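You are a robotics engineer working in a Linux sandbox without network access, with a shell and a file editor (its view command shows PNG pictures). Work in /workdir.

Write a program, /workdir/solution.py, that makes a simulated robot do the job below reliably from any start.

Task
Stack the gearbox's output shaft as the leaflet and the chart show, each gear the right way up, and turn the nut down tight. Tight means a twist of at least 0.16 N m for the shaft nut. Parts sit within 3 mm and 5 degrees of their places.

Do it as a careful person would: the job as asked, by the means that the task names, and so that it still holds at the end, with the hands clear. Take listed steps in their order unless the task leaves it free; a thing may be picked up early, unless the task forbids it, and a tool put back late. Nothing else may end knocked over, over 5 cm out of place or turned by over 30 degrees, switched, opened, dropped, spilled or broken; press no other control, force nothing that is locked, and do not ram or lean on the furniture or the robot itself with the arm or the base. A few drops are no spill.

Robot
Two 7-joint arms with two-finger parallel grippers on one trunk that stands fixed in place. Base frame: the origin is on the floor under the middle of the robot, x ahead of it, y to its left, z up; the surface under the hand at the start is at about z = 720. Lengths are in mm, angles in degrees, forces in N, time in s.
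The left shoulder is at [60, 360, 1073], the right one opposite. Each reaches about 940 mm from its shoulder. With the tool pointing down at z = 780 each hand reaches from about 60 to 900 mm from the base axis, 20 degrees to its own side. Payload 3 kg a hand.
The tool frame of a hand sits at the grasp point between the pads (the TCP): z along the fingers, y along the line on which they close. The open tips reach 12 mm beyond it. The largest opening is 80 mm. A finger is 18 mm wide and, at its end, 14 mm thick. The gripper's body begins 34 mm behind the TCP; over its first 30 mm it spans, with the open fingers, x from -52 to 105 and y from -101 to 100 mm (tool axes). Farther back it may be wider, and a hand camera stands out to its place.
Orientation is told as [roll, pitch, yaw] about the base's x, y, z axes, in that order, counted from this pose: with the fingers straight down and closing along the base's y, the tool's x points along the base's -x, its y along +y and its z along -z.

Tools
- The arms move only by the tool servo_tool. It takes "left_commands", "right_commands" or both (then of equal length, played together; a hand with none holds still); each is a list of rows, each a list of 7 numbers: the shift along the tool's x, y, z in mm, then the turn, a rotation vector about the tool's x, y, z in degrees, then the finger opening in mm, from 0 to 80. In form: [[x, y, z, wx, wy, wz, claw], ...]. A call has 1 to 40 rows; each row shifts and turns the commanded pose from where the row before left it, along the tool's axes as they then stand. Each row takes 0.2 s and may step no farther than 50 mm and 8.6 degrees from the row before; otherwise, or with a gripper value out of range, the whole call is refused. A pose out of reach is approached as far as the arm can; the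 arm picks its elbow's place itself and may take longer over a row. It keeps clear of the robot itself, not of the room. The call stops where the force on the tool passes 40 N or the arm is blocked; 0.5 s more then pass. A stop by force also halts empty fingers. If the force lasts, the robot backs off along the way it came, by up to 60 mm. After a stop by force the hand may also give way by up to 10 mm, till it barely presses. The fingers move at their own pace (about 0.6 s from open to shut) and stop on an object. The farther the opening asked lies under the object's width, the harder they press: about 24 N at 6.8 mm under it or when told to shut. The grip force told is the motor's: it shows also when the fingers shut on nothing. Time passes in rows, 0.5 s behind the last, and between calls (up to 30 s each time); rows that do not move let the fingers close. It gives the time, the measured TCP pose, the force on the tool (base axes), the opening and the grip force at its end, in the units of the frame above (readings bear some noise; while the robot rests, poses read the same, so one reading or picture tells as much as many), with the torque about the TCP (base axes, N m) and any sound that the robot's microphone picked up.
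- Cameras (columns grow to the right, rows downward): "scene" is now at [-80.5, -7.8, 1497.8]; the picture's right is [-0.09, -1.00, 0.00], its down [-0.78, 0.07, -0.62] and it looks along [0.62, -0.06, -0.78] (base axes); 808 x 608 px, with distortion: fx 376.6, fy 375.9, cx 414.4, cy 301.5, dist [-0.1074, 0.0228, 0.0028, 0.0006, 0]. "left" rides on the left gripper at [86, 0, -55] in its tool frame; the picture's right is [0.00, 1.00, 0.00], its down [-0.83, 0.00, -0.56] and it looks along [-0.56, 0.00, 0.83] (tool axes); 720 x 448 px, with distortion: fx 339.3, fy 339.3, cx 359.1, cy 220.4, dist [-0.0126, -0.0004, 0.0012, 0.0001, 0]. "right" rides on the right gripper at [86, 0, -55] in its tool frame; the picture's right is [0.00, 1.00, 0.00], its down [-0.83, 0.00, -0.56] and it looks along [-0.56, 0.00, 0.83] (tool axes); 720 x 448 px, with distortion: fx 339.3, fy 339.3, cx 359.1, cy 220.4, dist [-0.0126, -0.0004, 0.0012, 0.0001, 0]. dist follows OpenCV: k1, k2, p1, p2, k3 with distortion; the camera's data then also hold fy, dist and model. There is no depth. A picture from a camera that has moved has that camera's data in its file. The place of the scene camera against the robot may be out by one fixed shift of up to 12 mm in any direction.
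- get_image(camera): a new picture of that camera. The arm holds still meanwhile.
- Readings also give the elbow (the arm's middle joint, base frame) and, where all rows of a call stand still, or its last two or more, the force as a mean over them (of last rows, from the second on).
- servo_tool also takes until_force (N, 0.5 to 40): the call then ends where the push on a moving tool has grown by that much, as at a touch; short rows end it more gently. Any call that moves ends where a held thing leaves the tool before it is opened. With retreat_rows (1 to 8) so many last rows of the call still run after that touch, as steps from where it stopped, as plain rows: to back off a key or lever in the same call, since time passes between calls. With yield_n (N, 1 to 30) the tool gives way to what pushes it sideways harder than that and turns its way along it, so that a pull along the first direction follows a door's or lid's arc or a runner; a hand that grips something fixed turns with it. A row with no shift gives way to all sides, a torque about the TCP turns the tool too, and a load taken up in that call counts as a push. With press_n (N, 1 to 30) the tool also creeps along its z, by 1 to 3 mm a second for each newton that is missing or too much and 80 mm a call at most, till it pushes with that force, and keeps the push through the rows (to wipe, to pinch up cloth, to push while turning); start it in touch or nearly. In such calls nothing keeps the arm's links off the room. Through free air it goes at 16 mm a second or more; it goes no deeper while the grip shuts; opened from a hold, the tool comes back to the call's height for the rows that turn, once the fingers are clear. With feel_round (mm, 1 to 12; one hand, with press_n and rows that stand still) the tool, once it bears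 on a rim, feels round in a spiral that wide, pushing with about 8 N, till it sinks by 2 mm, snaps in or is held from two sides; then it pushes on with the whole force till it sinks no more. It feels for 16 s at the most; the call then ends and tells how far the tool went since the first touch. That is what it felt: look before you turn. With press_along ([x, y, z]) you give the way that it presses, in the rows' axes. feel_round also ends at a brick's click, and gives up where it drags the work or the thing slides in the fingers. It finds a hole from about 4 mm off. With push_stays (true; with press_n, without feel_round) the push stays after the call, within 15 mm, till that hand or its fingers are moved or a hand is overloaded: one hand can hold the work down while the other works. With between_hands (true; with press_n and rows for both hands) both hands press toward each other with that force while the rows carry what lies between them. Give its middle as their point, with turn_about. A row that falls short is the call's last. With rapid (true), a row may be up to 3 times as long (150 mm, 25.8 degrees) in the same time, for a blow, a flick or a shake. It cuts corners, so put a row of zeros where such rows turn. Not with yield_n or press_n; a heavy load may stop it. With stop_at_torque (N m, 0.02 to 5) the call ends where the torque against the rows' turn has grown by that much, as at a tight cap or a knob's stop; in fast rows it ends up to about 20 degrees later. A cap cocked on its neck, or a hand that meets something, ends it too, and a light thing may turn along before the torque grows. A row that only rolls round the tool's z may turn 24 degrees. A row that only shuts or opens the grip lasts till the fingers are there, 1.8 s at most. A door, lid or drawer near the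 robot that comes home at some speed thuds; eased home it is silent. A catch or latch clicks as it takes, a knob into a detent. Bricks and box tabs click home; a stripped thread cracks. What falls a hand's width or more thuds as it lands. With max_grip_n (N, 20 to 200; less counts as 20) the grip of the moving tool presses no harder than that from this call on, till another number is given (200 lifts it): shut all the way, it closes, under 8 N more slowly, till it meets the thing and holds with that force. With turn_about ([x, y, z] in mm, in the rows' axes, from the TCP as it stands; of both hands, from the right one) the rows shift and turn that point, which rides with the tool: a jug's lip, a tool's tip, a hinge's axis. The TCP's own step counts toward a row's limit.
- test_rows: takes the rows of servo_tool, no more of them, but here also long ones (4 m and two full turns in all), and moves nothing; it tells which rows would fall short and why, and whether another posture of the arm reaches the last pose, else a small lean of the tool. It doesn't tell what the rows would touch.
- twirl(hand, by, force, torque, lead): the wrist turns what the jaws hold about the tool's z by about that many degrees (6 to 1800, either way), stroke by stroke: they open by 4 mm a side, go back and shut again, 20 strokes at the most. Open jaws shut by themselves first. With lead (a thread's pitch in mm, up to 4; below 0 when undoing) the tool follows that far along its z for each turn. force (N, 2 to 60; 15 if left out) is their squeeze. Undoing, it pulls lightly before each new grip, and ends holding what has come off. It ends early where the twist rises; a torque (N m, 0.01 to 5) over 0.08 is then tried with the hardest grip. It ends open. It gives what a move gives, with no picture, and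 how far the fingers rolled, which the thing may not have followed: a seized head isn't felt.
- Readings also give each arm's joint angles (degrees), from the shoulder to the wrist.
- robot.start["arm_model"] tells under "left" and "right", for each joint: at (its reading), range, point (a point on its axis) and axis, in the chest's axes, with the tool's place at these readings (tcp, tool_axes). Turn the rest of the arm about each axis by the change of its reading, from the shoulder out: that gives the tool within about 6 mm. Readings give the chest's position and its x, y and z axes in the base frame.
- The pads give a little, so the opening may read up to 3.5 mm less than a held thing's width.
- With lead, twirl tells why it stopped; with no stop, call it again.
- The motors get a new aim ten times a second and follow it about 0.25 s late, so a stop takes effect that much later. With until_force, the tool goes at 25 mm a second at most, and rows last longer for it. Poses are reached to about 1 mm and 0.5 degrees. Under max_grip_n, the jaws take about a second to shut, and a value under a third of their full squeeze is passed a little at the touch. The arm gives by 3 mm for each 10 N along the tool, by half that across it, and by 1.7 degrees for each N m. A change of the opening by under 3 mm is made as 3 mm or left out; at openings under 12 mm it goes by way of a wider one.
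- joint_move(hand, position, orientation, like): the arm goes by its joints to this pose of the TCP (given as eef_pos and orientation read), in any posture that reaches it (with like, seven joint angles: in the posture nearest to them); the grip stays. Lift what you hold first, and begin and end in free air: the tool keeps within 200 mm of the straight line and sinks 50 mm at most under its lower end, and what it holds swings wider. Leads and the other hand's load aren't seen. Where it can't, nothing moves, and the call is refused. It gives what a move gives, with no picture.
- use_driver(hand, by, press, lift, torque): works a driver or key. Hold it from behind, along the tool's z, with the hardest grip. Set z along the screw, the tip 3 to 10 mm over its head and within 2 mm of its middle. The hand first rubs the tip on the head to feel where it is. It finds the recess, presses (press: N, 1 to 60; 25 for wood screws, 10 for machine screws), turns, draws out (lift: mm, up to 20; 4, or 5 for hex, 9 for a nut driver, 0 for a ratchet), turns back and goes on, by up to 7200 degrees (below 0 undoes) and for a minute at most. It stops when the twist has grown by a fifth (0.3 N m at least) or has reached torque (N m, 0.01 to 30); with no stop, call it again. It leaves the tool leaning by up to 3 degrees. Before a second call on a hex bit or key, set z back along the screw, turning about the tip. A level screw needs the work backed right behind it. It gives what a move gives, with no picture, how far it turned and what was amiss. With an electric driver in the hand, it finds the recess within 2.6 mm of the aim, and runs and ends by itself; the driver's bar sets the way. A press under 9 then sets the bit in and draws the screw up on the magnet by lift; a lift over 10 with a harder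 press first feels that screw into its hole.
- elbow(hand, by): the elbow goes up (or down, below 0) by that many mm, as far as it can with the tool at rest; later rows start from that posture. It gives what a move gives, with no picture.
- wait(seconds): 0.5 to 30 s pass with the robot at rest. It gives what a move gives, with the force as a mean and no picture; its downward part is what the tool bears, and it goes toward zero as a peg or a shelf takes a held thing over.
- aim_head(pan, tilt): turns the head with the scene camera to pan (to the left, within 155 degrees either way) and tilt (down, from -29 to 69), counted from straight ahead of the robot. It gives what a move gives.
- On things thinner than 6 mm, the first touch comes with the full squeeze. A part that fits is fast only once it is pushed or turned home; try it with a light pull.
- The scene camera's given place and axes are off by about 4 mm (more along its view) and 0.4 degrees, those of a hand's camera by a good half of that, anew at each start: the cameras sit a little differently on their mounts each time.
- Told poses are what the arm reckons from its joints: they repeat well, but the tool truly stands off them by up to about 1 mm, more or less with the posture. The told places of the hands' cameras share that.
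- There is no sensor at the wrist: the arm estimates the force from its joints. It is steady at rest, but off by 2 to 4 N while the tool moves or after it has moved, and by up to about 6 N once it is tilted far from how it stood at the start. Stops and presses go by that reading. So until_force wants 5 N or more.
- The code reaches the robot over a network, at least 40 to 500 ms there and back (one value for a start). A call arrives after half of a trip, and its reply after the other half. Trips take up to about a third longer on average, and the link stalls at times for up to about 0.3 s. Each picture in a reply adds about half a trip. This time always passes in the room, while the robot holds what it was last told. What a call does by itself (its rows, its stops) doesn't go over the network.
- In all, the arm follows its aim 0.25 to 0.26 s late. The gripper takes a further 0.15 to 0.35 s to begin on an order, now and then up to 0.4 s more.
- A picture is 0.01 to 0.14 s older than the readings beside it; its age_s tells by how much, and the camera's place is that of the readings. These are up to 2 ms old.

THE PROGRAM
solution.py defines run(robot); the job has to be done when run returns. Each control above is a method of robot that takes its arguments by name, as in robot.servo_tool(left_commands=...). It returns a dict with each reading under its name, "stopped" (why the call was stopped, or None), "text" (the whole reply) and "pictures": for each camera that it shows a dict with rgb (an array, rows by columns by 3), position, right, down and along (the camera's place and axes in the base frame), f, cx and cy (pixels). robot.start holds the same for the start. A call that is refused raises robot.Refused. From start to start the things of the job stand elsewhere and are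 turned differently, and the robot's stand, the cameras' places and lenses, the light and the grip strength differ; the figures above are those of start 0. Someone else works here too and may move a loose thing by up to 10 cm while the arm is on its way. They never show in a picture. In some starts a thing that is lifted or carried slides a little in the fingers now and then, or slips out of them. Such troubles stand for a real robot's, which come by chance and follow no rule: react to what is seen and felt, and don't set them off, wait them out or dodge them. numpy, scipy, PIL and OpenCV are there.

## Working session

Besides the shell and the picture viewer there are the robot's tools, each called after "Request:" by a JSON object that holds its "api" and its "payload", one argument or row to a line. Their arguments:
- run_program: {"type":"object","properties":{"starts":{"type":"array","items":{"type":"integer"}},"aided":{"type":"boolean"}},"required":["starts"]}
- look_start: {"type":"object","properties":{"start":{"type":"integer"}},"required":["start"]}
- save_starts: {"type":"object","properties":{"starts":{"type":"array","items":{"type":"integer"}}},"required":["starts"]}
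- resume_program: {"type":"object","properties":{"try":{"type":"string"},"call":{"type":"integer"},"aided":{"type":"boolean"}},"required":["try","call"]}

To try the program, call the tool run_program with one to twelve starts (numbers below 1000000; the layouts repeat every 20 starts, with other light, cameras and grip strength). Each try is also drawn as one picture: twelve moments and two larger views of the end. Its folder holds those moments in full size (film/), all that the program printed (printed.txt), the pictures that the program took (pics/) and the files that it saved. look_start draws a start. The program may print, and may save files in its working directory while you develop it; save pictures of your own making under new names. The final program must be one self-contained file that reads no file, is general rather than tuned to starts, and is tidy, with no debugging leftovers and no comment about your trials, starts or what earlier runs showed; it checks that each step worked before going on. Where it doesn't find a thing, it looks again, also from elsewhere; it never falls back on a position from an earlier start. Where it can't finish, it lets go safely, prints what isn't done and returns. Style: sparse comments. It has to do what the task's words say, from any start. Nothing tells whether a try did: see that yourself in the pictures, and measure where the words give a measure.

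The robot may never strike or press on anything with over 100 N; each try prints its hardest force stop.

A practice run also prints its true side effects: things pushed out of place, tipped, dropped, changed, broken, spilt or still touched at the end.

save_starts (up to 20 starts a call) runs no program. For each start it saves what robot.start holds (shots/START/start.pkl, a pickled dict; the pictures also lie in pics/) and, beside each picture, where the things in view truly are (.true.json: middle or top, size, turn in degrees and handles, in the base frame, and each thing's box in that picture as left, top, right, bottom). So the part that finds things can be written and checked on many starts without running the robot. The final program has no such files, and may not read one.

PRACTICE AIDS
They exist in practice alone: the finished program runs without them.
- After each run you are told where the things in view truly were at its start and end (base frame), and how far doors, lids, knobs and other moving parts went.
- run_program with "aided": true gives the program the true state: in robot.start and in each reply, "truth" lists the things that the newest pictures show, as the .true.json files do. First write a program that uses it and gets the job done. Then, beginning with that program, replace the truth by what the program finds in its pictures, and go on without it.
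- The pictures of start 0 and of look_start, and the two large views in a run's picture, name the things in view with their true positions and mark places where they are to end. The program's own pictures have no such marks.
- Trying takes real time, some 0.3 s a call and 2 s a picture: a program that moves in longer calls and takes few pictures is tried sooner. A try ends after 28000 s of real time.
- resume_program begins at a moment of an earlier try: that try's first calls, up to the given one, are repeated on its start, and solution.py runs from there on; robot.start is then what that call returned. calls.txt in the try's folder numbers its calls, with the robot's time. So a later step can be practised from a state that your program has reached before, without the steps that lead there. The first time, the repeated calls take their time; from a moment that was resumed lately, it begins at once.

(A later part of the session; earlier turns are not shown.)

```bash
cd /workdir && cat src/c_*.py src/d_*.py
```

```text
def wall(r, height, chamfer=0.5):
    """A cylinder's side with chamfered ends."""
    return [(r - chamfer, 0), (r, abs(chamfer)), (r, height - abs(chamfer)), (r - chamfer, height)]


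def bore(r, height, chamfer=1.):
    return wall(r + 0.3, height, -chamfer)


def gear(steps, boss, hole, height, marks=()):
    outer = [*steps, (boss, steps[-1][1]), (boss, height - 0.5), (boss - 0.5, height)]
    return Shape(outer, bore(hole, height, 0.85), marks, rough=[r for r, _ in steps if r > boss])


# Log red/green and blue/green ratios, counted from the table's.
TINTS = {'table': (0, 0), 'board': (0.13, -0.17), 'steel': (-0.06, 0.2), 'brass': (0.17, -0.45),
         'copper': (0.34, -0.34), 'red': (0.5, 0.13), 'blue': (-0.28, 0.46)}

# width: between the pads; grip: TCP height over the foot; rest: height of the foot on a ribbed board;
# shade: brightness of a gear's face against its boss; under: width, grip and offset when taken upside down
Part = namedtuple('Part', 'shape width grip rest metal seal shade under', defaults=(0, 'steel', None, None, None))
PARTS = {
    'large bearing': Part(Shape(wall(31, 16), bore(15, 16), [(19.55, 16), (26.9, 16)]), 62, 15, seal='red'),
    'thrust washer': Part(Shape(wall(26, 4), bore(15, 4, 0.8)), 52, 7, 13),
    'needle bearing': Part(Shape(wall(18, 29), bore(15, 29)), 36, 26, metal='brass'),
    'first gear': Part(gear([(40, 0), (40, 18), (30, 18), (30, 21.7)], 25, 18, 29, [(18.3, 21.1)]), 50, 34,
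                       shade=0.56, under=(24, 26, 27.5)),
    'brass ring': Part(Shape(wall(29.5, 7.2), bore(25, 7.2, 1.1)), 59, 7.5, 13.4, 'brass'),
    'hub': Part(Shape([(27.8, 0.4), (27.5, 16)], bore(15, 16)), 56, 15),
    'sleeve': Part(Shape([(35, 0), (35, 6), (33, 6), (33, 14), (35, 14), (35, 20)],
                         [(29.3, 2), (28.3, 3), (28.3, 17), (29.3, 18), (31.5, 18), (31.5, 20)]), 70, 15),
    'second gear': Part(gear([(25, 0), (25, 8), (30, 8), (30, 11), (36, 11), (36, 22.2)], 25, 18, 29), 50, 35,
                        shade=0.94, under=(50, 34, 0)),
    'third gear': Part(gear([(32, 0), (32, 13)], 22, 13, 21), 44, 26.5, under=(66, 22, 0)),
    'spacer': Part(Shape(wall(18, 12), bore(13, 12)), 36, 14.5),
    'fourth gear': Part(gear([(27, 0), (27, 12)], 20, 13, 20), 40, 25.5, under=(57, 22, 0)),
    'small bearing': Part(Shape(wall(25, 14), bore(11, 14), [(15.6, 14), (20.9, 14)]), 50, 14.5, seal='blue'),
    'nut washer': Part(Shape(wall(18, 3), bore(9.1, 3, 0.7)), 36, 8, 13),
    'nut': Part(Shape([(16.6, 0), (14, 2.5), (14, 13)], [(9.1, 0), (9.1, 1.9), (9.1, 13)],
                      [(10.1, 13), (12.9, 13)], rough=[14]), 28, 17, metal='brass', under=(29.5, 18, 0)),
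}
SHAFT = Shape([(15, 0), (15, 93.9), (13, 96), (13, 147.8), (11, 149.9), (11, 161.9), (9, 163.8), (9, 182.3), (7.8, 184.3)],
              [(0, 0), (0, 184.3)])
SHOULDER = TABLE + 28
TIP = SHOULDER + SHAFT.height

# The leaflet's order, with each part's seat over the shaft's shoulder.
STACK = [('large bearing', 0), ('thrust washer', 16), ('needle bearing', 20), ('first gear', 20), ('brass ring', 41.5),
         ('hub', 49), ('sleeve', 46.5), ('brass ring', 65), ('needle bearing', 65), ('second gear', 65),
         ('thrust washer', 94), ('third gear', 98), ('spacer', 119), ('fourth gear', 131), ('small bearing', 151),
         ('nut washer', 165), ('nut', 168)]


def level_grid(centre, half, step, z):
    xs, ys = (c + np.arange(-h, h + 1e-6, step) for c, h in zip(centre, half))
    return np.stack([*np.meshgrid(xs, ys, indexing='ij'), np.full((len(xs), len(ys)), float(z))], -1)


def find_plate(view):
    """The middle of the red plate that bears the shaft."""
    grid = level_grid((540, 0), (260, 400), 2, TABLE + 8)
    r, g, b = view.colours(grid).transpose(2, 0, 1)
    red = ((r > 1.5 * g) & (b > 0.7 * g) & (r > 50)).astype(np.float32)
    cover = cv2.GaussianBlur(cv2.blur(red, (65, 51)), (0, 0), 2)
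    return grid[np.unravel_index(cover.argmax(), cover.shape)][:2] if cover.max() > 0.15 else None


def round_spots(views, centre, half, count):
    """The places on the table that are most clearly ringed by edges."""
    step = 1.5
    grid = level_grid(centre, half, step, TABLE + 17)
    x, y = np.meshgrid(*[np.arange(-24, 25)] * 2)
    r = np.maximum(np.hypot(x, y), 1)
    ring = ((r > 5) & (r < 24)) / r ** 3
    heat = np.zeros(grid.shape[:2], np.float32)
    for view in views:
        flat = cv2.remap(view.tone, view.project(grid).astype(np.float32), None, cv2.INTER_LINEAR)
        gx, gy = cv2.Sobel(flat, -1, 1, 0, scale=1 / 8), cv2.Sobel(flat, -1, 0, 1, scale=1 / 8)
        xx, yy, xy = (gx * gx).sum(2), (gy * gy).sum(2), (gx * gy).sum(2)
        share = view.sees(grid) / (xx + yy + 100)
        votes = cv2.filter2D((xx - yy) * share, -1, ring * (x * x - y * y)) + cv2.filter2D(4 * xy * share, -1, ring * x * y)
        heat = np.maximum(heat, cv2.GaussianBlur(votes, (0, 0), 1.5))
    i, j = np.nonzero((heat == maximum_filter(heat, 33)) & (heat > 6))
    return [grid[i[k], j[k], :2] for k in np.argsort(-heat[i, j])[:count]]


def match_colours(view, part, spot):
    """Slides the part's expected colours over the picture: the area that agrees, and the place."""
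    step, level = 1.5, TABLE + 17
    grid = level_grid(spot, (72, 72), step, level)
    tints, seen = view.tints(grid), view.sees(grid)
    tints['brass'] += tints['copper'] + (0.3 if part.rest else 0.8) * tints['board']
    n = int((part.shape.radius + 8) / step)
    origin = at(spot, TABLE + part.rest)
    hit, upper, r = part.shape.render(grid[48 - n:49 + n, 48 - n:49 + n].reshape(-1, 3) - origin, view.eye - origin)
    paint = {part.metal: hit & (upper | (part.metal != 'steel'))}
    if part.seal:
        paint[part.seal] = hit & upper & (r > part.shape.marks[0][0]) & (r < part.shape.marks[1][0])
        paint[part.metal] &= ~paint[part.seal]
    elif part is PARTS['nut']:
        paint[part.metal] &= r > 13.5
    window = slice(48 - n - 14, 49 + n + 14)
    agree = sum(cv2.matchTemplate(((2 * tints[m] - 1) * seen)[window, window],
                                  mask.reshape(2 * n + 1, -1).astype(np.float32), cv2.TM_CCORR) for m, mask in paint.items())
    shift = np.array(np.unravel_index(agree.argmax(), agree.shape)) - 14
    return agree.max() * step ** 2, spot + step * shift


def best_views(views, spot):
    rim = circle(at(spot, TABLE + 17), 35)
    views = sorted(views, key=lambda v: np.linalg.norm(v.eye - rim.mean(0)) - 600 * v.sees(rim).mean())[:2]
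    return views[:1] + [v for v in views[1:] if v.sees(rim).mean() > 0.8]


def rate_spot(views, spot):
    """For each kind of part, how well it suits this spot and where its middle would be."""
    views, rated = best_views(views, spot), {}
    for name, part in PARTS.items():
        marks = []
        for view in views:
            area, place = match_colours(view, part, spot)
            found = fit(view, part.shape, at(place, TABLE + part.rest), [3, 3], passes=1, pixels=2.5)
            merit = np.sqrt(max(area + 300, 0)) * max(found.score - 0.14, 0)
            if part.shade:
                rings = np.array([circle(found.foot + 21 * UP, 31), circle(found.foot + 29 * UP, 22)])
                face, boss = np.median(view.colours(rings).sum(2), 1) + 1
                merit *= np.exp(-(np.log(face / boss / part.shade) / 0.5) ** 2)
            marks.append((merit, *found.foot + part.shape.height / 2 * UP))
        merit, *place = np.mean(marks, 0)
        rated[name] = merit, np.array(place)
    return rated


def changed_spots(before, after, centre, known, boards):
    """Where and how strongly something shows that did not lie there before; known things count for little."""
    def covered(things, margin):
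        return np.any([np.linalg.norm(grid - t.middle, axis=2) < t.part.shape.radius + margin for t in things], 0)

    grid = level_grid(centre + [50, 0], (250, 596), 2, TABLE + 12)
    off = grid[..., :2] - centre
    on_plate = (abs(off) < [55, 75]).all(2)
    change, weight = 0, 1e-12
    for old, new in zip(before, after):
        a, b = (cv2.blur(np.log((view.colours(grid) + 8) / (view.table + 8)), (2, 2)) for view in (old, new))
        differs = np.linalg.norm(b - np.clip(b, cv2.erode(a, None), cv2.dilate(a, None)), axis=2) > 0.12
        tints = new.tints(grid)
        near = (old.sees(grid) & new.sees(grid)) * (400 / np.linalg.norm(grid - new.eye, axis=2)) ** 6
        ground = tints['table'] + tints['board'] * covered(boards, 45) + tints['red'] * on_plate
        change, weight = change + near * differs * (1 - ground), weight + near
    heat = cv2.GaussianBlur(change / weight * (1 - 0.85 * covered(known, 6)), (0, 0), 8)
    i, j = np.nonzero((heat == maximum_filter(heat, 21)) & (heat > 0.02) & (np.linalg.norm(off, axis=2) > 36))
    return np.c_[grid[i, j], heat[i, j]][np.argsort(-heat[i, j])]


def find_pose(view, part, spot, reach):
    """The likeliest poses of a part that lies any way up and shows within reach of this spot."""
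    shape, ray = part.shape, unit(view.eye - spot)
    maps = view.edge_maps(1.3 * view.lens['f'] / np.linalg.norm(view.eye - spot))
    maps = ((maps - 0.12) * view.free).ravel()
    h, w = view.free.shape
    shifts = level_grid((0, 0), (reach, reach), 1.5, 0).reshape(-1, 3)
    slide = np.rint(view.project(spot + shifts) - view.project(spot)).astype(int) @ [1, w]
    axes = [turn([0, 0, yaw]) @ turn([0, tilt, 0]) @ UP for tilt in range(0, 181 if part.under else 91, 10)
            for yaw in np.linspace(0, 360, int(30 * np.sin(np.radians(tilt))) + 1, endpoint=False)]
    guesses = []
    for axis in axes:
        start, best = spot - shape.height / 2 * axis, []
        points, tangents, weights = shape.drawing(view.eye, start, axis, 3)
        for lift in range(0, 31 if abs(axis[2]) > 0.75 else 13, 6):
            move = ray * (TABLE + lift - shape.lowest(axis) - start[2]) / ray[2]
            uv = view.project(points + move)
            du, dv = (view.project(points + move + 0.1 * tangents) - uv).T
            cells = np.rint(np.arctan2(dv, du) * 12 / np.pi).astype(int) % 12 * h * w + np.rint(uv).astype(int) @ [1, w]
            votes = maps.take(slide[:, None] + cells, mode='clip') @ weights
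            best.append((votes.max(), start + move + shifts[votes.argmax()], axis))
        guesses.append(max(best, key=lambda guess: guess[0]))
    guesses.sort(key=lambda guess: (abs(guess[2][2]) < 0.999, -guess[0]))
    return [fit(view, shape, foot, [3, 3, 4, 7, 7], axis, pixels=2.5) for _, foot, axis in guesses[:14]]


def rib_yaw(view, spot):
    """The hand's yaw that closes across the ribs of the board under this spot, or None with no board."""
    grid = level_grid(spot, (45, 45), 1, TABLE + 8)
    board = view.tints(grid)['board'] * cv2.erode(view.sees(grid).astype(np.uint8), np.ones((5, 5)))
    if board.sum() < 900:
        return None
    grey = cv2.GaussianBlur(view.colours(grid).mean(2), (0, 0), 0.8)
    slope = cv2.Sobel(grey, -1, 0, 1) + 1j * cv2.Sobel(grey, -1, 1, 0)
    weight = board * abs(slope) ** 2 / (abs(slope) ** 2 + 900)
    votes = np.bincount((np.rint(np.angle(slope, deg=True)) % 180).astype(int).ravel(), weight.ravel(), 180)
    return gaussian_filter1d(votes, 3, mode='wrap').argmax() + 90.


def flat_yaw(view, foot):
    """A yaw of the hand that closes on the nut's flats."""
    def score(yaw):
        a = np.radians(yaw + 30 + 60 * np.repeat(np.arange(6), 8))
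        out, along = np.c_[np.cos(a), np.sin(a), 0 * a], np.c_[-np.sin(a), np.cos(a), 0 * a]
        rim = foot + 13.4 * out + np.tile([-7, -6, -5, -4, 4, 5, 6, 7], 6)[:, None] * along
        front = out @ unit(view.eye - foot) > -0.1
        points, tangents = np.r_[rim + 12.6 * UP, rim[front] + 2.5 * UP], np.r_[along, along[front]]
        return view.edges(points, tangents, np.array([-0.5, 0, 0.5]))[0].mean()
    return float(gaussian_filter1d([score(yaw) for yaw in range(60)], 2, mode='wrap').argmax())


class Loose(namedtuple('Loose', 'name foot axis ribs flats', defaults=(UP, None, 0.))):
    """A part on the table, with the yaws that close across its board's ribs and on its flats."""

    @property
    def part(self):
        return PARTS[self.name]

    @property
    def middle(self):
        return self.foot + self.part.shape.height / 2 * self.axis

    @property
    def fallen(self):
        return self.axis[2] < 1 or (self.ribs is None and self.foot[2] > TABLE)

    @property
    def handle(self):
        """The part as the hand takes it, with the width, grip and offset for that."""
        if self.part.under and self.axis[2] < -0.35:
            return self.flipped(), *self.part.under
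        return self, self.part.width, self.part.grip, 0

    def flipped(self):
        return self._replace(foot=2 * self.middle - self.foot, axis=-self.axis)


def describe(view, name, middle):
    """A part that stands upright, on the table or on a ribbed board, where the view shows this point."""
    part, ray = PARTS[name], view.eye - middle
    low, high = (fit(view, part.shape, at(middle + ray * (z + part.shape.height / 2 - middle[2]) / ray[2], z), [3, 3])
                 for z in (TABLE, TABLE + part.rest))
    ribs = rib_yaw(view, high.foot) if part.rest and high.score > 0.8 * low.score else None
    if ribs is not None:
        return Loose(name, high.foot, ribs=ribs)
    return Loose(name, at(low.foot, TABLE), flats=flat_yaw(view, low.foot) if name == 'nut' else 0.)


def support(view, thing):
    """How much of a part's outline and colour the picture bears out."""
    shape = thing.part.shape
    points, tangents, weights = shape.drawing(view.eye, thing.foot, thing.axis, 1.5)
    edges = view.edges(points, tangents, np.array([0.]))[0][:, 0]
    core = np.array([circle(z * shape.height * UP, (shape.bore + shape.outer[-1, 0]) / 2) for z in (0.2, 0.5, 0.8)])
    tints = view.tints(thing.foot + core @ tipped(thing.axis).T)
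    foreign = tints['table'] + 0.8 * tints['board'] + tints['brass' if thing.part.metal == 'steel' else 'steel']
    return (edges - 0.14) @ (weights * view.sees(points)) * min(1, 2.5 * (1 - foreign.mean()))


def resting(view, name, found):
    """A part as fitted, but drawn toward the camera as far as it would be sunk in the table."""
    ray, sunk = view.eye - found.foot, TABLE - found.foot[2] - PARTS[name].shape.lowest(found.axis)
    return Loose(name, found.foot + max(sunk, 0) * ray / ray[2], found.axis)


def recognise(view, name, spot, reach):
    """The evidence for a part that may have fallen near this spot, and how it lies."""
    thing = max((resting(view, name, found) for found in find_pose(view, PARTS[name], spot, reach)),
                key=lambda t: support(view, t))
    upright = describe(view, name, thing.middle)
    apart = np.linalg.norm(thing.middle - upright.middle)
    if name == 'nut':
        insert = view.colours(circle(upright.foot + 13 * UP, 11.5)[None]).sum(2) < 0.65 * view.table.sum()
        alike = insert.mean() > 0.8 and apart < 7
    else:
        alike = angle(thing.axis, UP) < 5 and apart < 4
    if alike or 1.2 * support(view, upright) > support(view, thing):
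        thing = upright
    return support(view, thing), thing if thing.axis[2] > 0 or thing.part.under else thing.flipped()


def true_face(view, thing):
    """The second gear's sides differ only by a ring of 32 small teeth, which belongs underneath."""
    if thing.name != 'second gear' or abs(thing.axis[2]) < 0.7:
        return thing
    top = thing if thing.axis[2] > 0 else thing.flipped()
    R = tipped(top.axis)
    x, y, _ = R.T @ (view.eye - top.foot)
    a = np.arctan2(y, x) + np.radians(np.arange(-60, 60))
    arcs = np.array([np.c_[r * np.cos(a), r * np.sin(a), 0 * a] + 20 * UP for r in np.arange(28, 31.1, 0.5)])
    grey = np.log(view.colours(top.foot + arcs @ R.T).sum(2) + 10)
    ripple = abs((grey - gaussian_filter1d(grey, 8)) @ np.exp(32j * a)).max() / 60
    log('ripple', ripple)
    return top.flipped() if ripple > 0.08 else top


def colour_shows_through(view, part, found, hidden):
    """Whether a seal or brass shows where a plain steel part should cover it."""
    shape = part.shape
    top = np.array([circle(shape.height * UP, r) for r in np.arange(shape.inner[-1, 0], shape.outer[-1, 0], 0.5)])
    top = found.foot + top @ tipped(found.axis).T
    tints, shown = view.tints(top), view.sees(top) & ~hidden(top.reshape(-1, 3)).reshape(len(top), -1)
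    coloured = ((1 - tints['steel'] - tints['table']) * shown).sum(1) / np.maximum(shown.sum(1), 3)
    log('colour', coloured.max())
    return part.metal == 'steel' and not part.seal and coloured.max() > 0.4


def refit(view, thing):
    return resting(view, thing.name, fit(view, thing.part.shape, thing.foot, [4, 4, 4, 6, 6], thing.axis, passes=3))


def grasps(thing):
    """Ways to take a thing: the tool's pose and a cost."""
    (name, foot, axis, ribs, flats), width, grip, offset = thing.handle
    for yaw in range(0, 360, 10 if ribs is not None else 60 if name == 'nut' and not thing.fallen else 15):
        height, cost = max(grip, 13.5), 0
        if ribs is not None:
            along, across = abs(np.sin(np.radians(yaw))), abs(np.cos(np.radians(yaw)))
            if width / 2 * across - 9 * along > 12.5:
                height, cost = grip, 2 * along
            elif across < 0.25:
                cost = 4.5 + across
            else:
                continue
        for pitch in (0, -13, 13, -26, 26, -39, 39, 52, 70, 90):
            R = tipped(axis) @ attitude(yaw + (ribs or flats), pitch)
            lean, corner = angle(R[:, 2], -UP), 12 * (np.cos(np.radians(pitch)) - 1) + 9 * abs(np.sin(np.radians(pitch)))
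            back = max(thing.part.shape.radius - 31, 0) * (pitch > 60)
            if lean < 55 and abs(R[2, 1]) < 0.35:
                yield (foot + (height + corner) * axis + offset * R[:, 1] - back * R[:, 2], R,
                       cost + 6 * (pitch != 0) + (abs(pitch) + lean) / 12 + 8 * abs(R[2, 1]))


def follow(p, R, old, new):
    """A tool pose, carried along with a thing."""
    Q = tipped(new.axis, old.axis) @ turn([0, 0, (new.flats - old.flats + 30) % 60 - 30])
    return new.middle + Q @ (p - old.middle), Q @ R


def stand_foot(views, centre):
    """For each y, the x at which the leaflet's or the chart's stand begins."""
    grid = level_grid(centre + [250, 0], (150, 700), 2, TABLE)
    seen = np.array([v.sees(grid) for v in views])
    other = np.array([1 - t['table'] - t['board'] - t['brass'] for t in (v.tints(grid) for v in views)])
    paper = ((other * seen).sum(0) > 0.55 * seen.sum(0) - 0.01).astype(np.uint8)
    paper = cv2.morphologyEx(paper, cv2.MORPH_CLOSE, np.ones((3, 3)))
    x, y = np.mgrid[-8:9, -30:31]
    paper = np.any([cv2.morphologyEx(paper, cv2.MORPH_OPEN, (abs(x - slope * y) < 1.2).astype(np.uint8))
                    for slope in np.arange(-0.2, 0.21, 0.04)], 0)
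    paper[-1] = True
    return grid[0, :, 1], -maximum_filter1d(-grid[paper.argmax(0), 0, 0], 15) - 4
```

```bash
cd /workdir && cat src/e_*.py
```

```text
def box(*sides):
    """Points on the surface of a box, about 13 mm apart."""
    points = np.stack(np.meshgrid(*[np.linspace(a, b, int((b - a) / 13) + 2) for a, b in sides]), -1).reshape(-1, 3)
    return points[np.isclose(points[:, :, None], sides).any((1, 2))]


def fingers(opening):
    return np.array([(x, s * (opening / 2 + y), z) for s in (-1, 1) for x in (-9, 0, 9)
                     for y, z in ((0, 12), (7, 12), (15, 12), (0, -6), (18, -6), (27, -22))])


BODY = np.concatenate([box((-26, 26), (-102, 102), (-108, -34)), box((-52, -26), (-16, 16), (-85, -45)),
                       box((77, 111), (-24, 24), (-85, -50)), box((26, 77), (-14, 14), (-105, -70)),
                       box((-70, -25), (25, 70), (-150, -108)),
                       [(46 * np.cos(a), 46 * np.sin(a), z) for a in np.arange(0, 6.3, 0.25) for z in (-110, -137, -165)]])
SPHERE = unit(box((-32, 32), (-32, 32), (-32, 32)))
CRUISE, CARRY = TIP + 88, TIP + 58


class Relief:
    """The heights of all that stands on the table."""
    STEP, CORNER, MARGINS = 2., np.array([60., -850.]), ((3, 1.5), (8, 5), (18, 14))

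    def __init__(self, stands):
        self.grid = level_grid(self.CORNER + [520, 850], (520, 850), self.STEP, 0)[..., :2]
        beyond = self.grid[..., 0] - np.interp(self.grid[..., 1], *stands)
        self.height = (TABLE + np.clip(2.15 * beyond, 0, 275)).astype(np.float32)

    def add(self, centre, top, covers):
        i, j = ((centre[:2] - self.CORNER) / self.STEP).astype(int)
        window = np.s_[max(i - 45, 0):max(i + 46, 0), max(j - 45, 0):max(j + 46, 0)]
        self.height[window] = np.maximum(self.height[window], top * covers(self.grid[window] - centre[:2]))

    def add_disc(self, centre, radius, top):
        self.add(centre, top, lambda d: np.linalg.norm(d, axis=2) < radius)

    def add_block(self, centre, half, top, yaw=0.):
        self.add(centre, top, lambda d: (abs(d @ turn([0, 0, yaw])[:2, :2]) < half).all(2))

    def cap(self, centre, radius, top):
        """What a fallen part lies on is no higher than the part's underside."""
        near = np.linalg.norm(self.grid - centre[:2], axis=2) < radius
        self.height[near & (self.height > top) & (self.height < top + 12)] = max(top, TABLE)

    def room(self, points, sideways_only=False):
        """For each set of points, how many of the margins it keeps."""
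        cell = np.rint((points[..., :2] - self.CORNER) / self.STEP).astype(int)
        i, j = np.moveaxis(np.clip(cell, 0, np.array(self.height.shape) - 1), -1, 0)
        kept = 0
        for beside, above in self.MARGINS:
            n = 2 * int(np.ceil(beside / self.STEP)) + 1
            grown = cv2.dilate(self.height, cv2.getStructuringElement(cv2.MORPH_ELLIPSE, (n, n)))
            kept = kept + (points[..., 2] > grown[i, j] + (0 if sideways_only else above)).all(-1)
        return kept


Plan = namedtuple('Plan', 'cost arm p R q')
NO_PLAN = Plan(np.inf, None, None, None, None)
Hold = namedtuple('Hold', 'name foot axis width')  # in the tool's frame


class Arm:
    def __init__(self, job, hand):
        self.job, self.robot, self.hand = job, job.robot, hand
        start = self.robot.start
        self.kin = Kinematics(start['arm_model'][hand], np.array(start['chest position']), SIDE[hand])
        self.aim = p, R = self.pose
        told = View(start['pictures'][hand])
        self.eye, self.lens_axes = R.T @ (told.eye - p), Rot.from_matrix(told.axes @ R).as_matrix()
        self.claw, self.parked = 80., False
        self.table = np.median(told.rgb, (0, 1))
        self.shaft = self.posture = self.hold = None

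    def read(self, name):
        return np.array(self.job.reply[f'{self.hand}_{name}'], float)

    @property
    def pose(self):
        return self.read('eef_pos'), attitude(*self.read('orientation')[::-1])

    def view(self):
        p, R = self.pose
        view = View(self.robot.get_image(camera=self.hand)['pictures'][self.hand], p + R @ self.eye, self.lens_axes @ R.T)
        half = self.read('opening') / 2
        pad = [(x, y, z) for x in (2 if self.claw == 0 else -10, 9.5) for y, z in ((0.5, 11.5), (15, 11.5), (18, -8), (0.5, -8))]
        shank = [(x, y, z) for x in (-11, 11) for y, z in ((4, -8), (16, 6), (48, -38), (6, -38))]
        for corners in (pad, shank):
            for s in (-1, 1):
                view.mask(p + ((np.array(corners) + [0, half, 0]) * [1, s, 1]) @ R.T)
        grid = level_grid(self.job.centre, (190, 520), 8, TABLE)
        if view.sees(grid).sum() > 200:
            self.table = np.median(view.colours(grid)[view.sees(grid)], 0)
        view.table = self.table
        return view

    def play(self, rows, **options):
        for i in range(0, len(rows), 40):
            self.job.reply = self.robot.servo_tool(**{f'{self.hand}_commands': rows[i:i + 40]}, **options)
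            if self.job.reply['stopped']:
                log('stop', self.job.reply['stopped'][:75], self.pose[0] - at(self.job.centre, TABLE), self.read('force'))
                self.aim = self.pose
                return self.job.reply['stopped']
        return None

    def line(self, p, R=None, step=45., **options):
        """A straight move. With a stop asked for in the options it tells whether it was stopped."""
        start, now = self.aim
        R = now if R is None else R
        spin = np.degrees(Rot.from_matrix(now.T @ R).as_rotvec())
        n = int(max(np.linalg.norm(p - start) / step, np.linalg.norm(spin) / 8)) + 1
        rows = [[*((now @ turn(spin * i / n)).T @ (p - start) / n).tolist(), *(spin / n).tolist(), float(self.claw)]
                for i in range(n)]
        self.aim = p, R
        stop = self.play(rows, **options)
        if stop and not options:
            raise Trouble(stop)
        if not options and np.linalg.norm(self.pose[0] - p) > 6:
            self.aim = self.pose
            raise Trouble(f'the {self.hand} arm fell short')
        return bool(stop)

    def rise(self, z, **options):
        return self.line(at(self.aim[0], z), **options)

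    def grip(self, opening):
        self.claw, self.hold = float(min(opening, 80)), None
        self.play([[0, 0, 0, 0, 0, 0, self.claw]])

    def twirl(self, **options):
        self.job.reply = self.robot.twirl(hand=self.hand, **options)
        self.aim, self.claw, self.hold = self.pose, float(self.read('opening')), None
        return self.job.reply['stopped'] or ''

    def take(self, thing):
        (p, R), width = self.pose, thing.handle[1]
        self.grip(0)
        self.hold = Hold(thing.name, R.T @ (thing.foot - p), R.T @ thing.axis, width)
        log('grip', self.read('opening'), self.read('grasp_force'), self.read('force'), self.hold.foot, self.read('joint angles').round())
        self.check_hold()

    def check_hold(self):
        if abs(self.read('opening') - self.hold.width + 0.5) > 4:
            raise Trouble(f'the {self.hold.name} is not in the fingers')

    def held(self):
        p, R = self.pose
        return Loose(self.hold.name, p + R @ self.hold.foot, R @ self.hold.axis)

    def swing(self, p, R, like):
        """A move through free air into the posture next to like, by a higher way if the shaft is in between."""
        ends = (*self.aim, self.read('joint angles')), (p, R, like)
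        for lift in (0, 60, 120, 180):
            start, q = (self.kin.inverse(point + lift * UP, Q, seed)[0][0] for point, Q, seed in ends)
            x, y, z = (np.concatenate(self.hull(np.linspace(start, q, 40), 80), 1) - at(self.job.centre, TIP)).T
            if not ((np.hypot(x, y) < 55) & (z < 30)).any():
                break
        else:
            raise Trouble(f'the shaft is in the way of the {self.hand} arm')
        self.parked = False
        if lift:
            log('LIFT', lift, start.round(), q.round())
            self.line(self.aim[0] + lift * UP)
        self.job.reply = self.robot.joint_move(hand=self.hand, position=(p + lift * UP).tolist(), like=q.tolist(),
                                               orientation=Rot.from_matrix(R @ DOWN).as_euler('xyz', degrees=True).tolist())
        self.aim = p + lift * UP, R
        if self.job.reply['stopped'] or np.linalg.norm(self.pose[0] - self.aim[0]) > 6:
            self.aim = self.pose
            raise Trouble(self.job.reply['stopped'] or f'the {self.hand} arm fell short')
        if lift:
            self.line(p)

    def hull(self, q, opening):
        """For each posture, points on the fingers, on the gripper's body and on the arm."""
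        (p, R, _, _), (centres, radii) = self.kin.forward(q), self.kin.balls(q)
        tips, body = (p[:, None] + local @ R.transpose(0, 2, 1) for local in (fingers(opening), BODY))
        return tips, body, (centres[:, :, None] + radii[:, None, None] * SPHERE).reshape(len(q), -1, 3)

    def park(self):
        if not self.parked:
            p = np.array([400., SIDE[self.hand] * 500, CRUISE + 40])
            self.swing(p, DOWN, self.kin.upright(p))
            self.parked = True

    def stand_over_shaft(self):
        self.swing(at(self.shaft, CRUISE), DOWN, self.posture)
        self.grip(80)
        self.rise(TIP + 20, step=20)

    def settle(self, point, target):
        """The joints come to rest in small steps: tries poses close by till this point of the tool is on target."""
        (p, R), misses = self.aim, []
        for i in range(16):
            now, Q = self.pose
            misses.append(now - self.aim[0])
            if gap(now + Q @ point, target) < 0.22 + 0.02 * i:
                break
            Q = turn([0, 0, self.job.rng.uniform(-2, 2)]) @ R
            self.line(at(target - Q @ point - np.sum(misses, 0) / (len(misses) + 0.5), p[2] + self.job.rng.uniform(0, 2)), Q)

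    def plan_from_above(self, relief, p, R, cost, opening):
        yaws = np.degrees(np.arctan2(-R[:, 0, 1], R[:, 1, 1]))
        seeds = np.array([self.kin.upright(point, yaw) for point, yaw in zip(p, yaws)])
        return min((self.plan(relief, p, R, cost + abs(yaws) / 120 + abs(elbow) / 40, opening, seeds + [-elbow, 0, elbow, 0, 0, 0, 0])
                    for elbow in (0, -30, 30)), key=lambda plan: plan.cost)

    def plan_sideways(self, relief, p, R):
        p, R = np.repeat(p, 400 // len(p), 0), np.repeat(R, 400 // len(p), 0)
        spread = self.job.rng.uniform(-1, 1, (len(p), 7)) * [40, 20, 40, 20, 150, 50, 130]
        seeds = self.kin.inverse(p, R, self.posture + [0, 25, 0, 0, 0, 20, -45] + spread)[0]
        return self.plan(relief, p, R, np.linalg.norm(seeds - self.posture, axis=1) / 100, 80, seeds)

    def plan(self, relief, p, R, cost, opening, seeds):
        """The cheapest of these tool poses that the arm reaches and that leaves room all round."""
        q, reached, agility = self.kin.inverse(p, R, seeds)
        high, clear, _ = self.kin.inverse(p * [1, 1, 0] + CRUISE * UP, R, q, 20)
        cost = cost + np.maximum(abs(high - q).max(1) - 50, 0) / 10
        p, R, cost, q, agility = (a[reached & clear] for a in (p, R, cost, q, agility))
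        if not len(q):
            return NO_PLAN
        tips, body, limb = self.hull(q, opening)
        spare = np.minimum(q - self.kin.limits[:, 0], self.kin.limits[:, 1] - q).min(1)
        cost = (cost + np.array([np.inf, 1.5, 0.3, 0])[relief.room(tips, True)]
                + np.array([np.inf, 5, 1, 0])[relief.room(body)] + np.array([np.inf, 9, 2, 0])[relief.room(limb)]
                + 0.2 * np.maximum(20 - spare, 0) + 40 * np.maximum(0.2 - agility, 0))
        # Each setback favours another side.
        best = (cost + R[:, :, 0] @ turn([0, 0, 140 * self.job.setbacks])[0] * self.job.setbacks).argmin()
        return Plan(cost[best], self, p[best], R[best], q[best])
```

```bash
cd /workdir && sed -n 1,320p src/f_job.py
```

```text
class Job:
    def __init__(self, robot):
        self.robot, self.reply = robot, robot.start
        self.rng = np.random.default_rng(0)
        self.arms = [Arm(self, hand) for hand in HANDS]
        self.centre = self.stands = self.first_views = None
        self.loose, self.boards = [], []
        self.misses = []  # where the current part could not be picked up
        self.done = self.setbacks = 0
        self.lost_over_shaft = False
        self.upset = False  # something may have fallen or been knocked
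        self.threader = None  # the arm that has put the current part onto the shaft

    def give_way(self, arm):
        for other in self.arms:
            if other is not arm:
                other.park()

    # Finding things

    def find_shaft(self):
        self.centre = find_plate(View(self.robot.start['pictures']['scene']))
        for pan, tilt in ((0, 50), (20, 45), (-20, 45)):
            if self.centre is not None:
                return
            self.give_way(None)
            self.reply = self.robot.aim_head(pan=pan, tilt=tilt)
            self.centre = find_plate(View(self.robot.get_image(camera='scene')['pictures']['scene']))
        if self.centre is None:
            raise Trouble('the shaft was not found')

    def calibrate(self, arm):
        """Views of the bare shaft give the camera's place on the hand, and the shaft's place for this arm."""
        self.give_way(arm)
        arm.swing(at(self.centre, CRUISE), DOWN, arm.kin.upright(self.centre))
        arm.posture = arm.read('joint angles')
        view = arm.view()
        found = max((fit(view, SHAFT, at(self.centre + [x, y], SHOULDER), [9, 9, 3, 0.5, 0.5])
                     for x in (-16, 0, 16) for y in (-16, 0, 16)), key=lambda f: f.score)
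        top, shots = found.foot + SHAFT.height * found.axis, []
        for yaw, z in ((0, 25), (50, 25), (-50, 25), (0, 10), (0, -8)):
            if found.score < 0.2:
                raise Trouble('the shaft was not seen clearly')
            arm.line(at(top, TIP + z), attitude(yaw))
            p, R = arm.pose
            found = fit(arm.view(), SHAFT, top - SHAFT.height * UP, [4, 4, 4, 0.8, 0.8], passes=3)
            shots.append((p, R, R.T @ (found.foot + 140 * found.axis - p) - arm.eye, R.T @ found.axis))
        p, R, ray, lean = map(np.array, zip(*shots))
        level = Rot.from_rotvec(np.cross(lean, R[:, 2]).mean(0)).as_matrix()
        marks = p + np.einsum('nij,nj->ni', R, arm.eye + ray @ level.T)
        rise = SHOULDER + 140 - marks[:, 2].mean()
        terms = np.concatenate([np.c_[-Q[:2, :2], np.eye(2)] for Q in R])
        shift = np.r_[np.linalg.lstsq(terms, marks[:, :2].ravel(), rcond=None)[0][:2], -rise]
        arm.eye, arm.lens_axes = arm.eye + shift, arm.lens_axes @ level.T
        marks += R @ shift
        arm.shaft = marks[[0, 3, 4]].mean(0) - 140 * UP
        log('cal', arm.hand, shift, np.degrees(Rot.from_matrix(level).as_rotvec()), arm.shaft, (marks - arm.shaft - 140 * UP).round(2).tolist(), found.score)
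        self.centre = arm.shaft[:2]
        arm.rise(CRUISE)

    def overlook(self, arm, y):
        eye = np.array([max(self.centre[0] - 150, 340), y, TABLE + 380])
        slant = np.degrees(np.arctan2(self.centre[0] + np.array([-230, 230]) - eye[0], 380)).mean()
        R = attitude(0, 32 - slant)
        p = eye - R @ arm.eye
        self.give_way(arm)
        if arm.claw < 80:
            arm.grip(80)
        arm.swing(p, R, arm.kin.upright(p))
        view = arm.view()
        for name, seat in STACK[:self.done]:
            shape = PARTS[name].shape
            view.mask(np.concatenate([circle(arm.shaft + (seat + z) * UP, r + 2) for r, z in shape.outer]))
        return view

    def sweep(self, arm, shift=0):
        return [self.overlook(arm, self.centre[1] + SIDE[arm.hand] * (y + shift)) for y in (110, 270, 430)]

    def before_stands(self, spots):
        return [spot for spot in spots if spot[0] < np.interp(spot[1], *self.stands)]

    def take_stock(self, views):
        """Matches the parts that are still to come to what stands on the table."""
        names = [name for name, _ in STACK[self.done:]]
        spots = [spot for spot in self.before_stands(round_spots(views, self.centre, (260, 680), 34))
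                 if (abs(spot - self.centre) > [40, 55]).any()]
        rated = [rate_spot(views, spot) for spot in spots[:len(names) + 6]]
        merits = np.array([[r[name][0] for r in rated] for name in names]).reshape(len(names), -1)
        self.loose = []
        for i, j in zip(*linear_sum_assignment(-merits)):
            if merits[i, j] > 2:
                place = rated[j][names[i]][1]
                self.loose.append(describe(best_views(views, place)[0], names[i], place))
        self.boards = self.boards or [thing for thing in self.loose if thing.ribs is not None]
        log('stock', len(self.loose), len(names), merits.max(1).round(1))

    def missing(self, name):
        return sum(n == name for n, _ in STACK[self.done:]) > sum(thing.name == name for thing in self.loose)

    def search(self, name):
        """Looks the table over again, also for a part that has fallen and lies any way up."""
        views = [view for arm in self.arms for view in self.sweep(arm)]
        self.take_stock(views)
        if self.missing(name) and self.lost_over_shaft:
            arm = self.arms[-1]
            arm.stand_over_shaft()
            found = self.locate(arm.view(), arm.shaft)[0]
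            arm.rise(CRUISE)
            if found and found.score > 0.215:
                self.threader = arm
                return
        if self.misses:
            self.loose = [thing for thing in self.loose if thing.name != name or gap(thing.middle, self.misses[-1]) > 10]
        if self.missing(name):
            self.find_fallen(views, name)
        if self.missing(name):
            self.take_stock([view for arm in self.arms for view in self.sweep(arm, self.rng.choice([-60, 60]))])

    def find_fallen(self, views, name):
        best, found = 1.5, []
        for *spot, heat in self.before_stands(changed_spots(self.first_views, views, self.centre, self.loose, self.boards))[:5]:
            evidence, thing = recognise(best_views(views, spot)[0], name, np.array(spot), 24)
            merit = evidence * min(heat, 0.2) / 2 ** sum(gap(thing.middle, miss) < 20 for miss in self.misses)
            log('finds', round(evidence), heat, merit, thing.middle.round(), round(angle(thing.axis, UP)))
            if merit > best:
                best, found = merit, [thing]
        self.loose += found

    def relief(self, stacked, without=None):
        """The table with so many parts on the shaft; with None, the shaft is left out."""
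        relief = Relief(self.stands)
        relief.add_block(self.centre, (50, 69), TABLE + 14)
        relief.add_block(self.centre, (25, 48), SHOULDER - 3)
        if stacked is not None:
            for r, z in SHAFT.outer:
                relief.add_disc(self.centre, r + 1, SHOULDER + z)
            for name, seat in STACK[:stacked]:
                for r, z in PARTS[name].shape.outer:
                    relief.add_disc(self.centre, r + 2, SHOULDER + seat + z)
        for thing in self.loose:
            shape = thing.part.shape
            if not without or np.linalg.norm(thing.middle - without.middle) > 1:
                relief.add_disc(thing.middle, shape.radius + 2, thing.foot[2] - shape.lowest(-thing.axis))
        for thing in [] if without and without.ribs is not None else self.boards:
            relief.add_block(thing.foot, (55, 28), thing.foot[2], thing.ribs)
        if without and without.fallen:
            relief.cap(without.middle, without.part.shape.radius + 30, without.middle[2] - without.part.shape.height / 2)
        return relief

    # Picking up and setting down

    def plan_pick(self, thing, stacked):
        relief, plans = self.relief(stacked, thing), [NO_PLAN]
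        ways = list(grasps(thing))
        for arm in self.arms:
            across = -SIDE[arm.hand] * thing.foot[1]
            if ways and across < 220:
                p, R, cost = map(np.array, zip(*ways))
                plans.append(arm.plan_from_above(relief, p, R, cost + across / 400, min(80, thing.handle[1] + 10)))
        return min(plans, key=lambda plan: plan.cost)

    def inspect(self, view, thing):
        """The thing as it shows from close by."""
        if self.upset:
            evidence, seen = recognise(view, thing.name, thing.middle, 15)
            log('pose', evidence, seen.middle, seen.axis, seen.fallen, truly(self, thing))
            if seen.fallen and evidence > 15:
                alike = seen.part.under or seen.axis[2] > 0.35 or seen.axis @ thing.axis > 0
                return seen if alike else seen.flipped()
        rated = rate_spot([view], thing.middle[:2])
        log('look', [(n, round(rated[n][0], 1)) for n in sorted(rated, key=lambda n: -rated[n][0])[:2]], rated[thing.name][1] - thing.middle)
        merit, place = rated[thing.name]
        if merit < max(1.5, 0.9 * max(other for other, _ in rated.values())):
            raise Trouble(f'the {thing.name} is not where it was')
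        return describe(view, thing.name, place)

    def look(self, thing, plan):
        """Brings a hand over the thing, and notes it as it shows from there."""
        cost, arm, p, R, q = plan
        log('plan', thing.name, thing.middle[:2] - self.centre, arm.hand, cost, Rot.from_matrix(R @ DOWN).as_euler('xyz', degrees=True).round(), q.round())
        self.give_way(arm)
        arm.swing(at(p, CRUISE), R, q)
        arm.claw = min(80, thing.handle[1] + 10)
        arm.rise(max(TABLE + 90, p[2] + 55))
        view = arm.view()
        seen = true_face(view, self.inspect(view, thing))
        self.loose = [seen] + [t for t in self.loose if np.linalg.norm(t.middle - thing.middle) > 1]
        return seen

    def approach(self, thing, plan):
        """Takes a close look, and plans anew where that calls for it."""
        for _ in range(4):
            cost, arm, p, R, q = plan
            if cost == np.inf:
                break
            seen = self.look(thing, plan)
            if angle(seen.axis, thing.axis) < 15 and (seen.ribs is None) == (thing.ribs is None):
                p, R = follow(p, R, thing, seen)
                if arm.plan(self.relief(self.done, seen), p[None], R[None], 0, arm.claw, q).cost < cost + 6:
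                    return seen, arm, p, R
            arm.rise(CRUISE)
            thing, plan = seen, self.plan_pick(seen, self.done)
        raise Trouble(f'the {thing.name} is out of reach')

    def pick(self, thing, plan):
        thing, arm, p, R = self.approach(thing, plan)
        shape, out = thing.part.shape, unit(UP - R[2, 1] * R[:, 1])
        arm.line(p + (shape.height + 18 - thing.handle[2] + shape.radius * np.hypot(*thing.axis[:2])) * out, R, step=25)
        view = arm.view()
        log('still', thing.name, fit(view, shape, thing.foot, [2, 2, 2], thing.axis).score)
        if thing.fallen:
            seen = refit(view, thing)
            (p, R), thing = follow(p, R, thing, seen), seen
            log('refit', seen.middle, seen.axis)
        elif self.setbacks < 2 and fit(view, shape, thing.foot, [2, 2, 2]).score < 0.16:
            raise Trouble(f'the {thing.name} has been moved')
        # A washer that doesn't lie across ribs is taken with the fingertips down on what it lies on.
        skim = shape.height < 5 and (p - thing.foot) @ thing.axis > 12
        arm.line(p + 2 * skim * out, R, step=5, until_force=12)
        if (arm.pose[0] - p) @ out > 4:
            raise Trouble(f'the fingers met something beside the {thing.name}')
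        if skim:
            arm.line(p - 5 * out, step=1, until_force=5)
        arm.take(thing)
        self.loose, self.misses = self.loose[1:], []
        arm.line(p + 30 * out, step=15)
        arm.rise(CARRY)
        return arm

    def make_room(self, thing):
        """Looks closely at a thing that seems out of reach; if it is, moves a neighbour away."""
        plan = self.plan_pick(Loose(thing.name, at(thing.middle, TABLE + 35)), self.done)
        if plan.cost < np.inf:
            thing = self.look(thing, plan)
            plan.arm.rise(CRUISE)
        for other in sorted(self.loose, key=lambda t: gap(t.middle, thing.middle))[:4]:
            plan = self.plan_pick(other, self.done)
            if plan.cost < np.inf and gap(other.middle, thing.middle) < 100:
                if other is not thing:
                    self.set_aside(self.pick(other, plan))
                return
        raise Trouble(f'the {thing.name} is out of reach')

    def fetch(self, name):
        for _ in range(4):
            things = sorted((t for t in self.loose if t.name == name), key=lambda t: (not t.fallen, gap(t.foot, self.centre)))
            if not things:
                raise Trouble(f'no {name} was found')
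            for thing in things + [t.flipped() for t in things if abs(t.axis[2]) < 0.35 and not t.part.under]:
                plan = self.plan_pick(thing, self.done)
                self.misses.append(thing.middle)
                if plan.cost < np.inf:
                    return self.pick(thing, plan)
            self.make_room(things[0])
        raise Trouble(f'the {name} is out of reach')

    def set_aside(self, arm):
        """Sets the held part down flat where there is room all round."""
        name, foot, axis, width = arm.hold
        relief, face = self.relief(self.done), 1 if axis[2] < 0.5 else -1
        x, y = np.moveaxis(relief.grid - self.centre, -1, 0)
        merit = np.minimum(cv2.distanceTransform((relief.height <= TABLE).astype(np.uint8), cv2.DIST_L2, 5) * relief.STEP, 80)
        merit -= 0.03 * np.hypot(x, y) + 0.3 * np.maximum(abs(relief.grid[..., 0] - 520) - 130, 0)
        merit[(abs(x) > 140) | (abs(y) > 450) | (np.hypot(x, y) < 175) | (SIDE[arm.hand] * relief.grid[..., 1] < -100)] = -1e3
        # The hand leans by 55 degrees at most; from there a part that was taken on edge tips flat by itself.
        lean = Rot.from_matrix(tipped(UP, face * DOWN @ axis)).as_rotvec(degrees=True)
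        ways = []
        for _ in range(5):
            spot, cost = relief.grid[np.unravel_index(merit.argmax(), merit.shape)], -merit.max() / 4
            merit[np.linalg.norm(relief.grid - spot, axis=2) < 70] = -1e3
            for yaw, most in product(range(0, 360, 30), (55, 1)):
                R = turn([0, 0, yaw]) @ turn(lean / max(1, np.linalg.norm(lean) / most)) @ DOWN
                below = min((R @ foot)[2] + PARTS[name].shape.lowest(R @ axis), (fingers(width) @ R[2]).min())
                ways.append((at(spot - (R @ foot)[:2], TABLE + 3 - below), R, cost - most))
        cost, _, p, R, q = arm.plan_from_above(relief, *map(np.array, zip(*ways)), min(80, width + 10))
        if cost == np.inf:
            raise Trouble(f'there is no room to set the {name} down')
        log('aside', name, p[:2] - self.centre, cost, lean.round(), q.round())
        arm.swing(at(p, CARRY), R, q)
        arm.line(p + 14 * UP, step=35)
        arm.line(p - 9 * UP, step=2, until_force=7)
        self.loose.append(Loose(name, at(arm.held().middle, TABLE - PARTS[name].shape.lowest(face * UP) * (face < 0)), face * UP))
        arm.grip(width + 10)
        arm.rise(CRUISE)

    def turn_over(self, giver):
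        """Passes a part that is held upside down to the other hand, which takes it by its top."""
        taker = next(arm for arm in self.arms if arm is not giver)
        meet = np.array([450., 0., TIP + 200])
        for arm, apart in ((giver, 0), (taker, 180)):
            R = attitude(90 * SIDE[arm.hand], 90) @ turn([0, 0, 45])
            cost, _, p, R, q = arm.plan_sideways(self.relief(self.done), [meet - apart * R[:, 2]], [R])
            if cost == np.inf:
                raise Trouble('the hands cannot meet')
            log('meet', arm.hand, cost, q.round())
            arm.swing(p, R, q)
        thing = giver.held()
        taker.claw = thing.part.width + 12
        taker.line(thing.foot + (thing.part.grip + 30) * thing.axis, step=25)
        giver.check_hold()
        thing = refit(taker.view(), thing)
        log('passed', thing.foot - giver.held().foot, thing.axis)
        p, R = thing.foot + thing.part.grip * thing.axis, tipped(-thing.axis, R[:, 2]) @ R
        taker.line(p + 14 * thing.axis, R, step=10)
        taker.line(p, step=2, until_force=7)
        taker.take(thing)
        giver.grip(giver.hold.width + 10)
        for arm in (giver, taker):
            arm.line(arm.aim[0] - 90 * arm.aim[1][:, 2], step=20)
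        giver.park()
        return taker

    def bring(self, name):
        """Ends with the part held straight and the right way up."""
        for _ in range(4):
            arm = self.fetch(name)
            if angle(arm.hold.axis, UP) < 8:
                arm = self.turn_over(arm)
```

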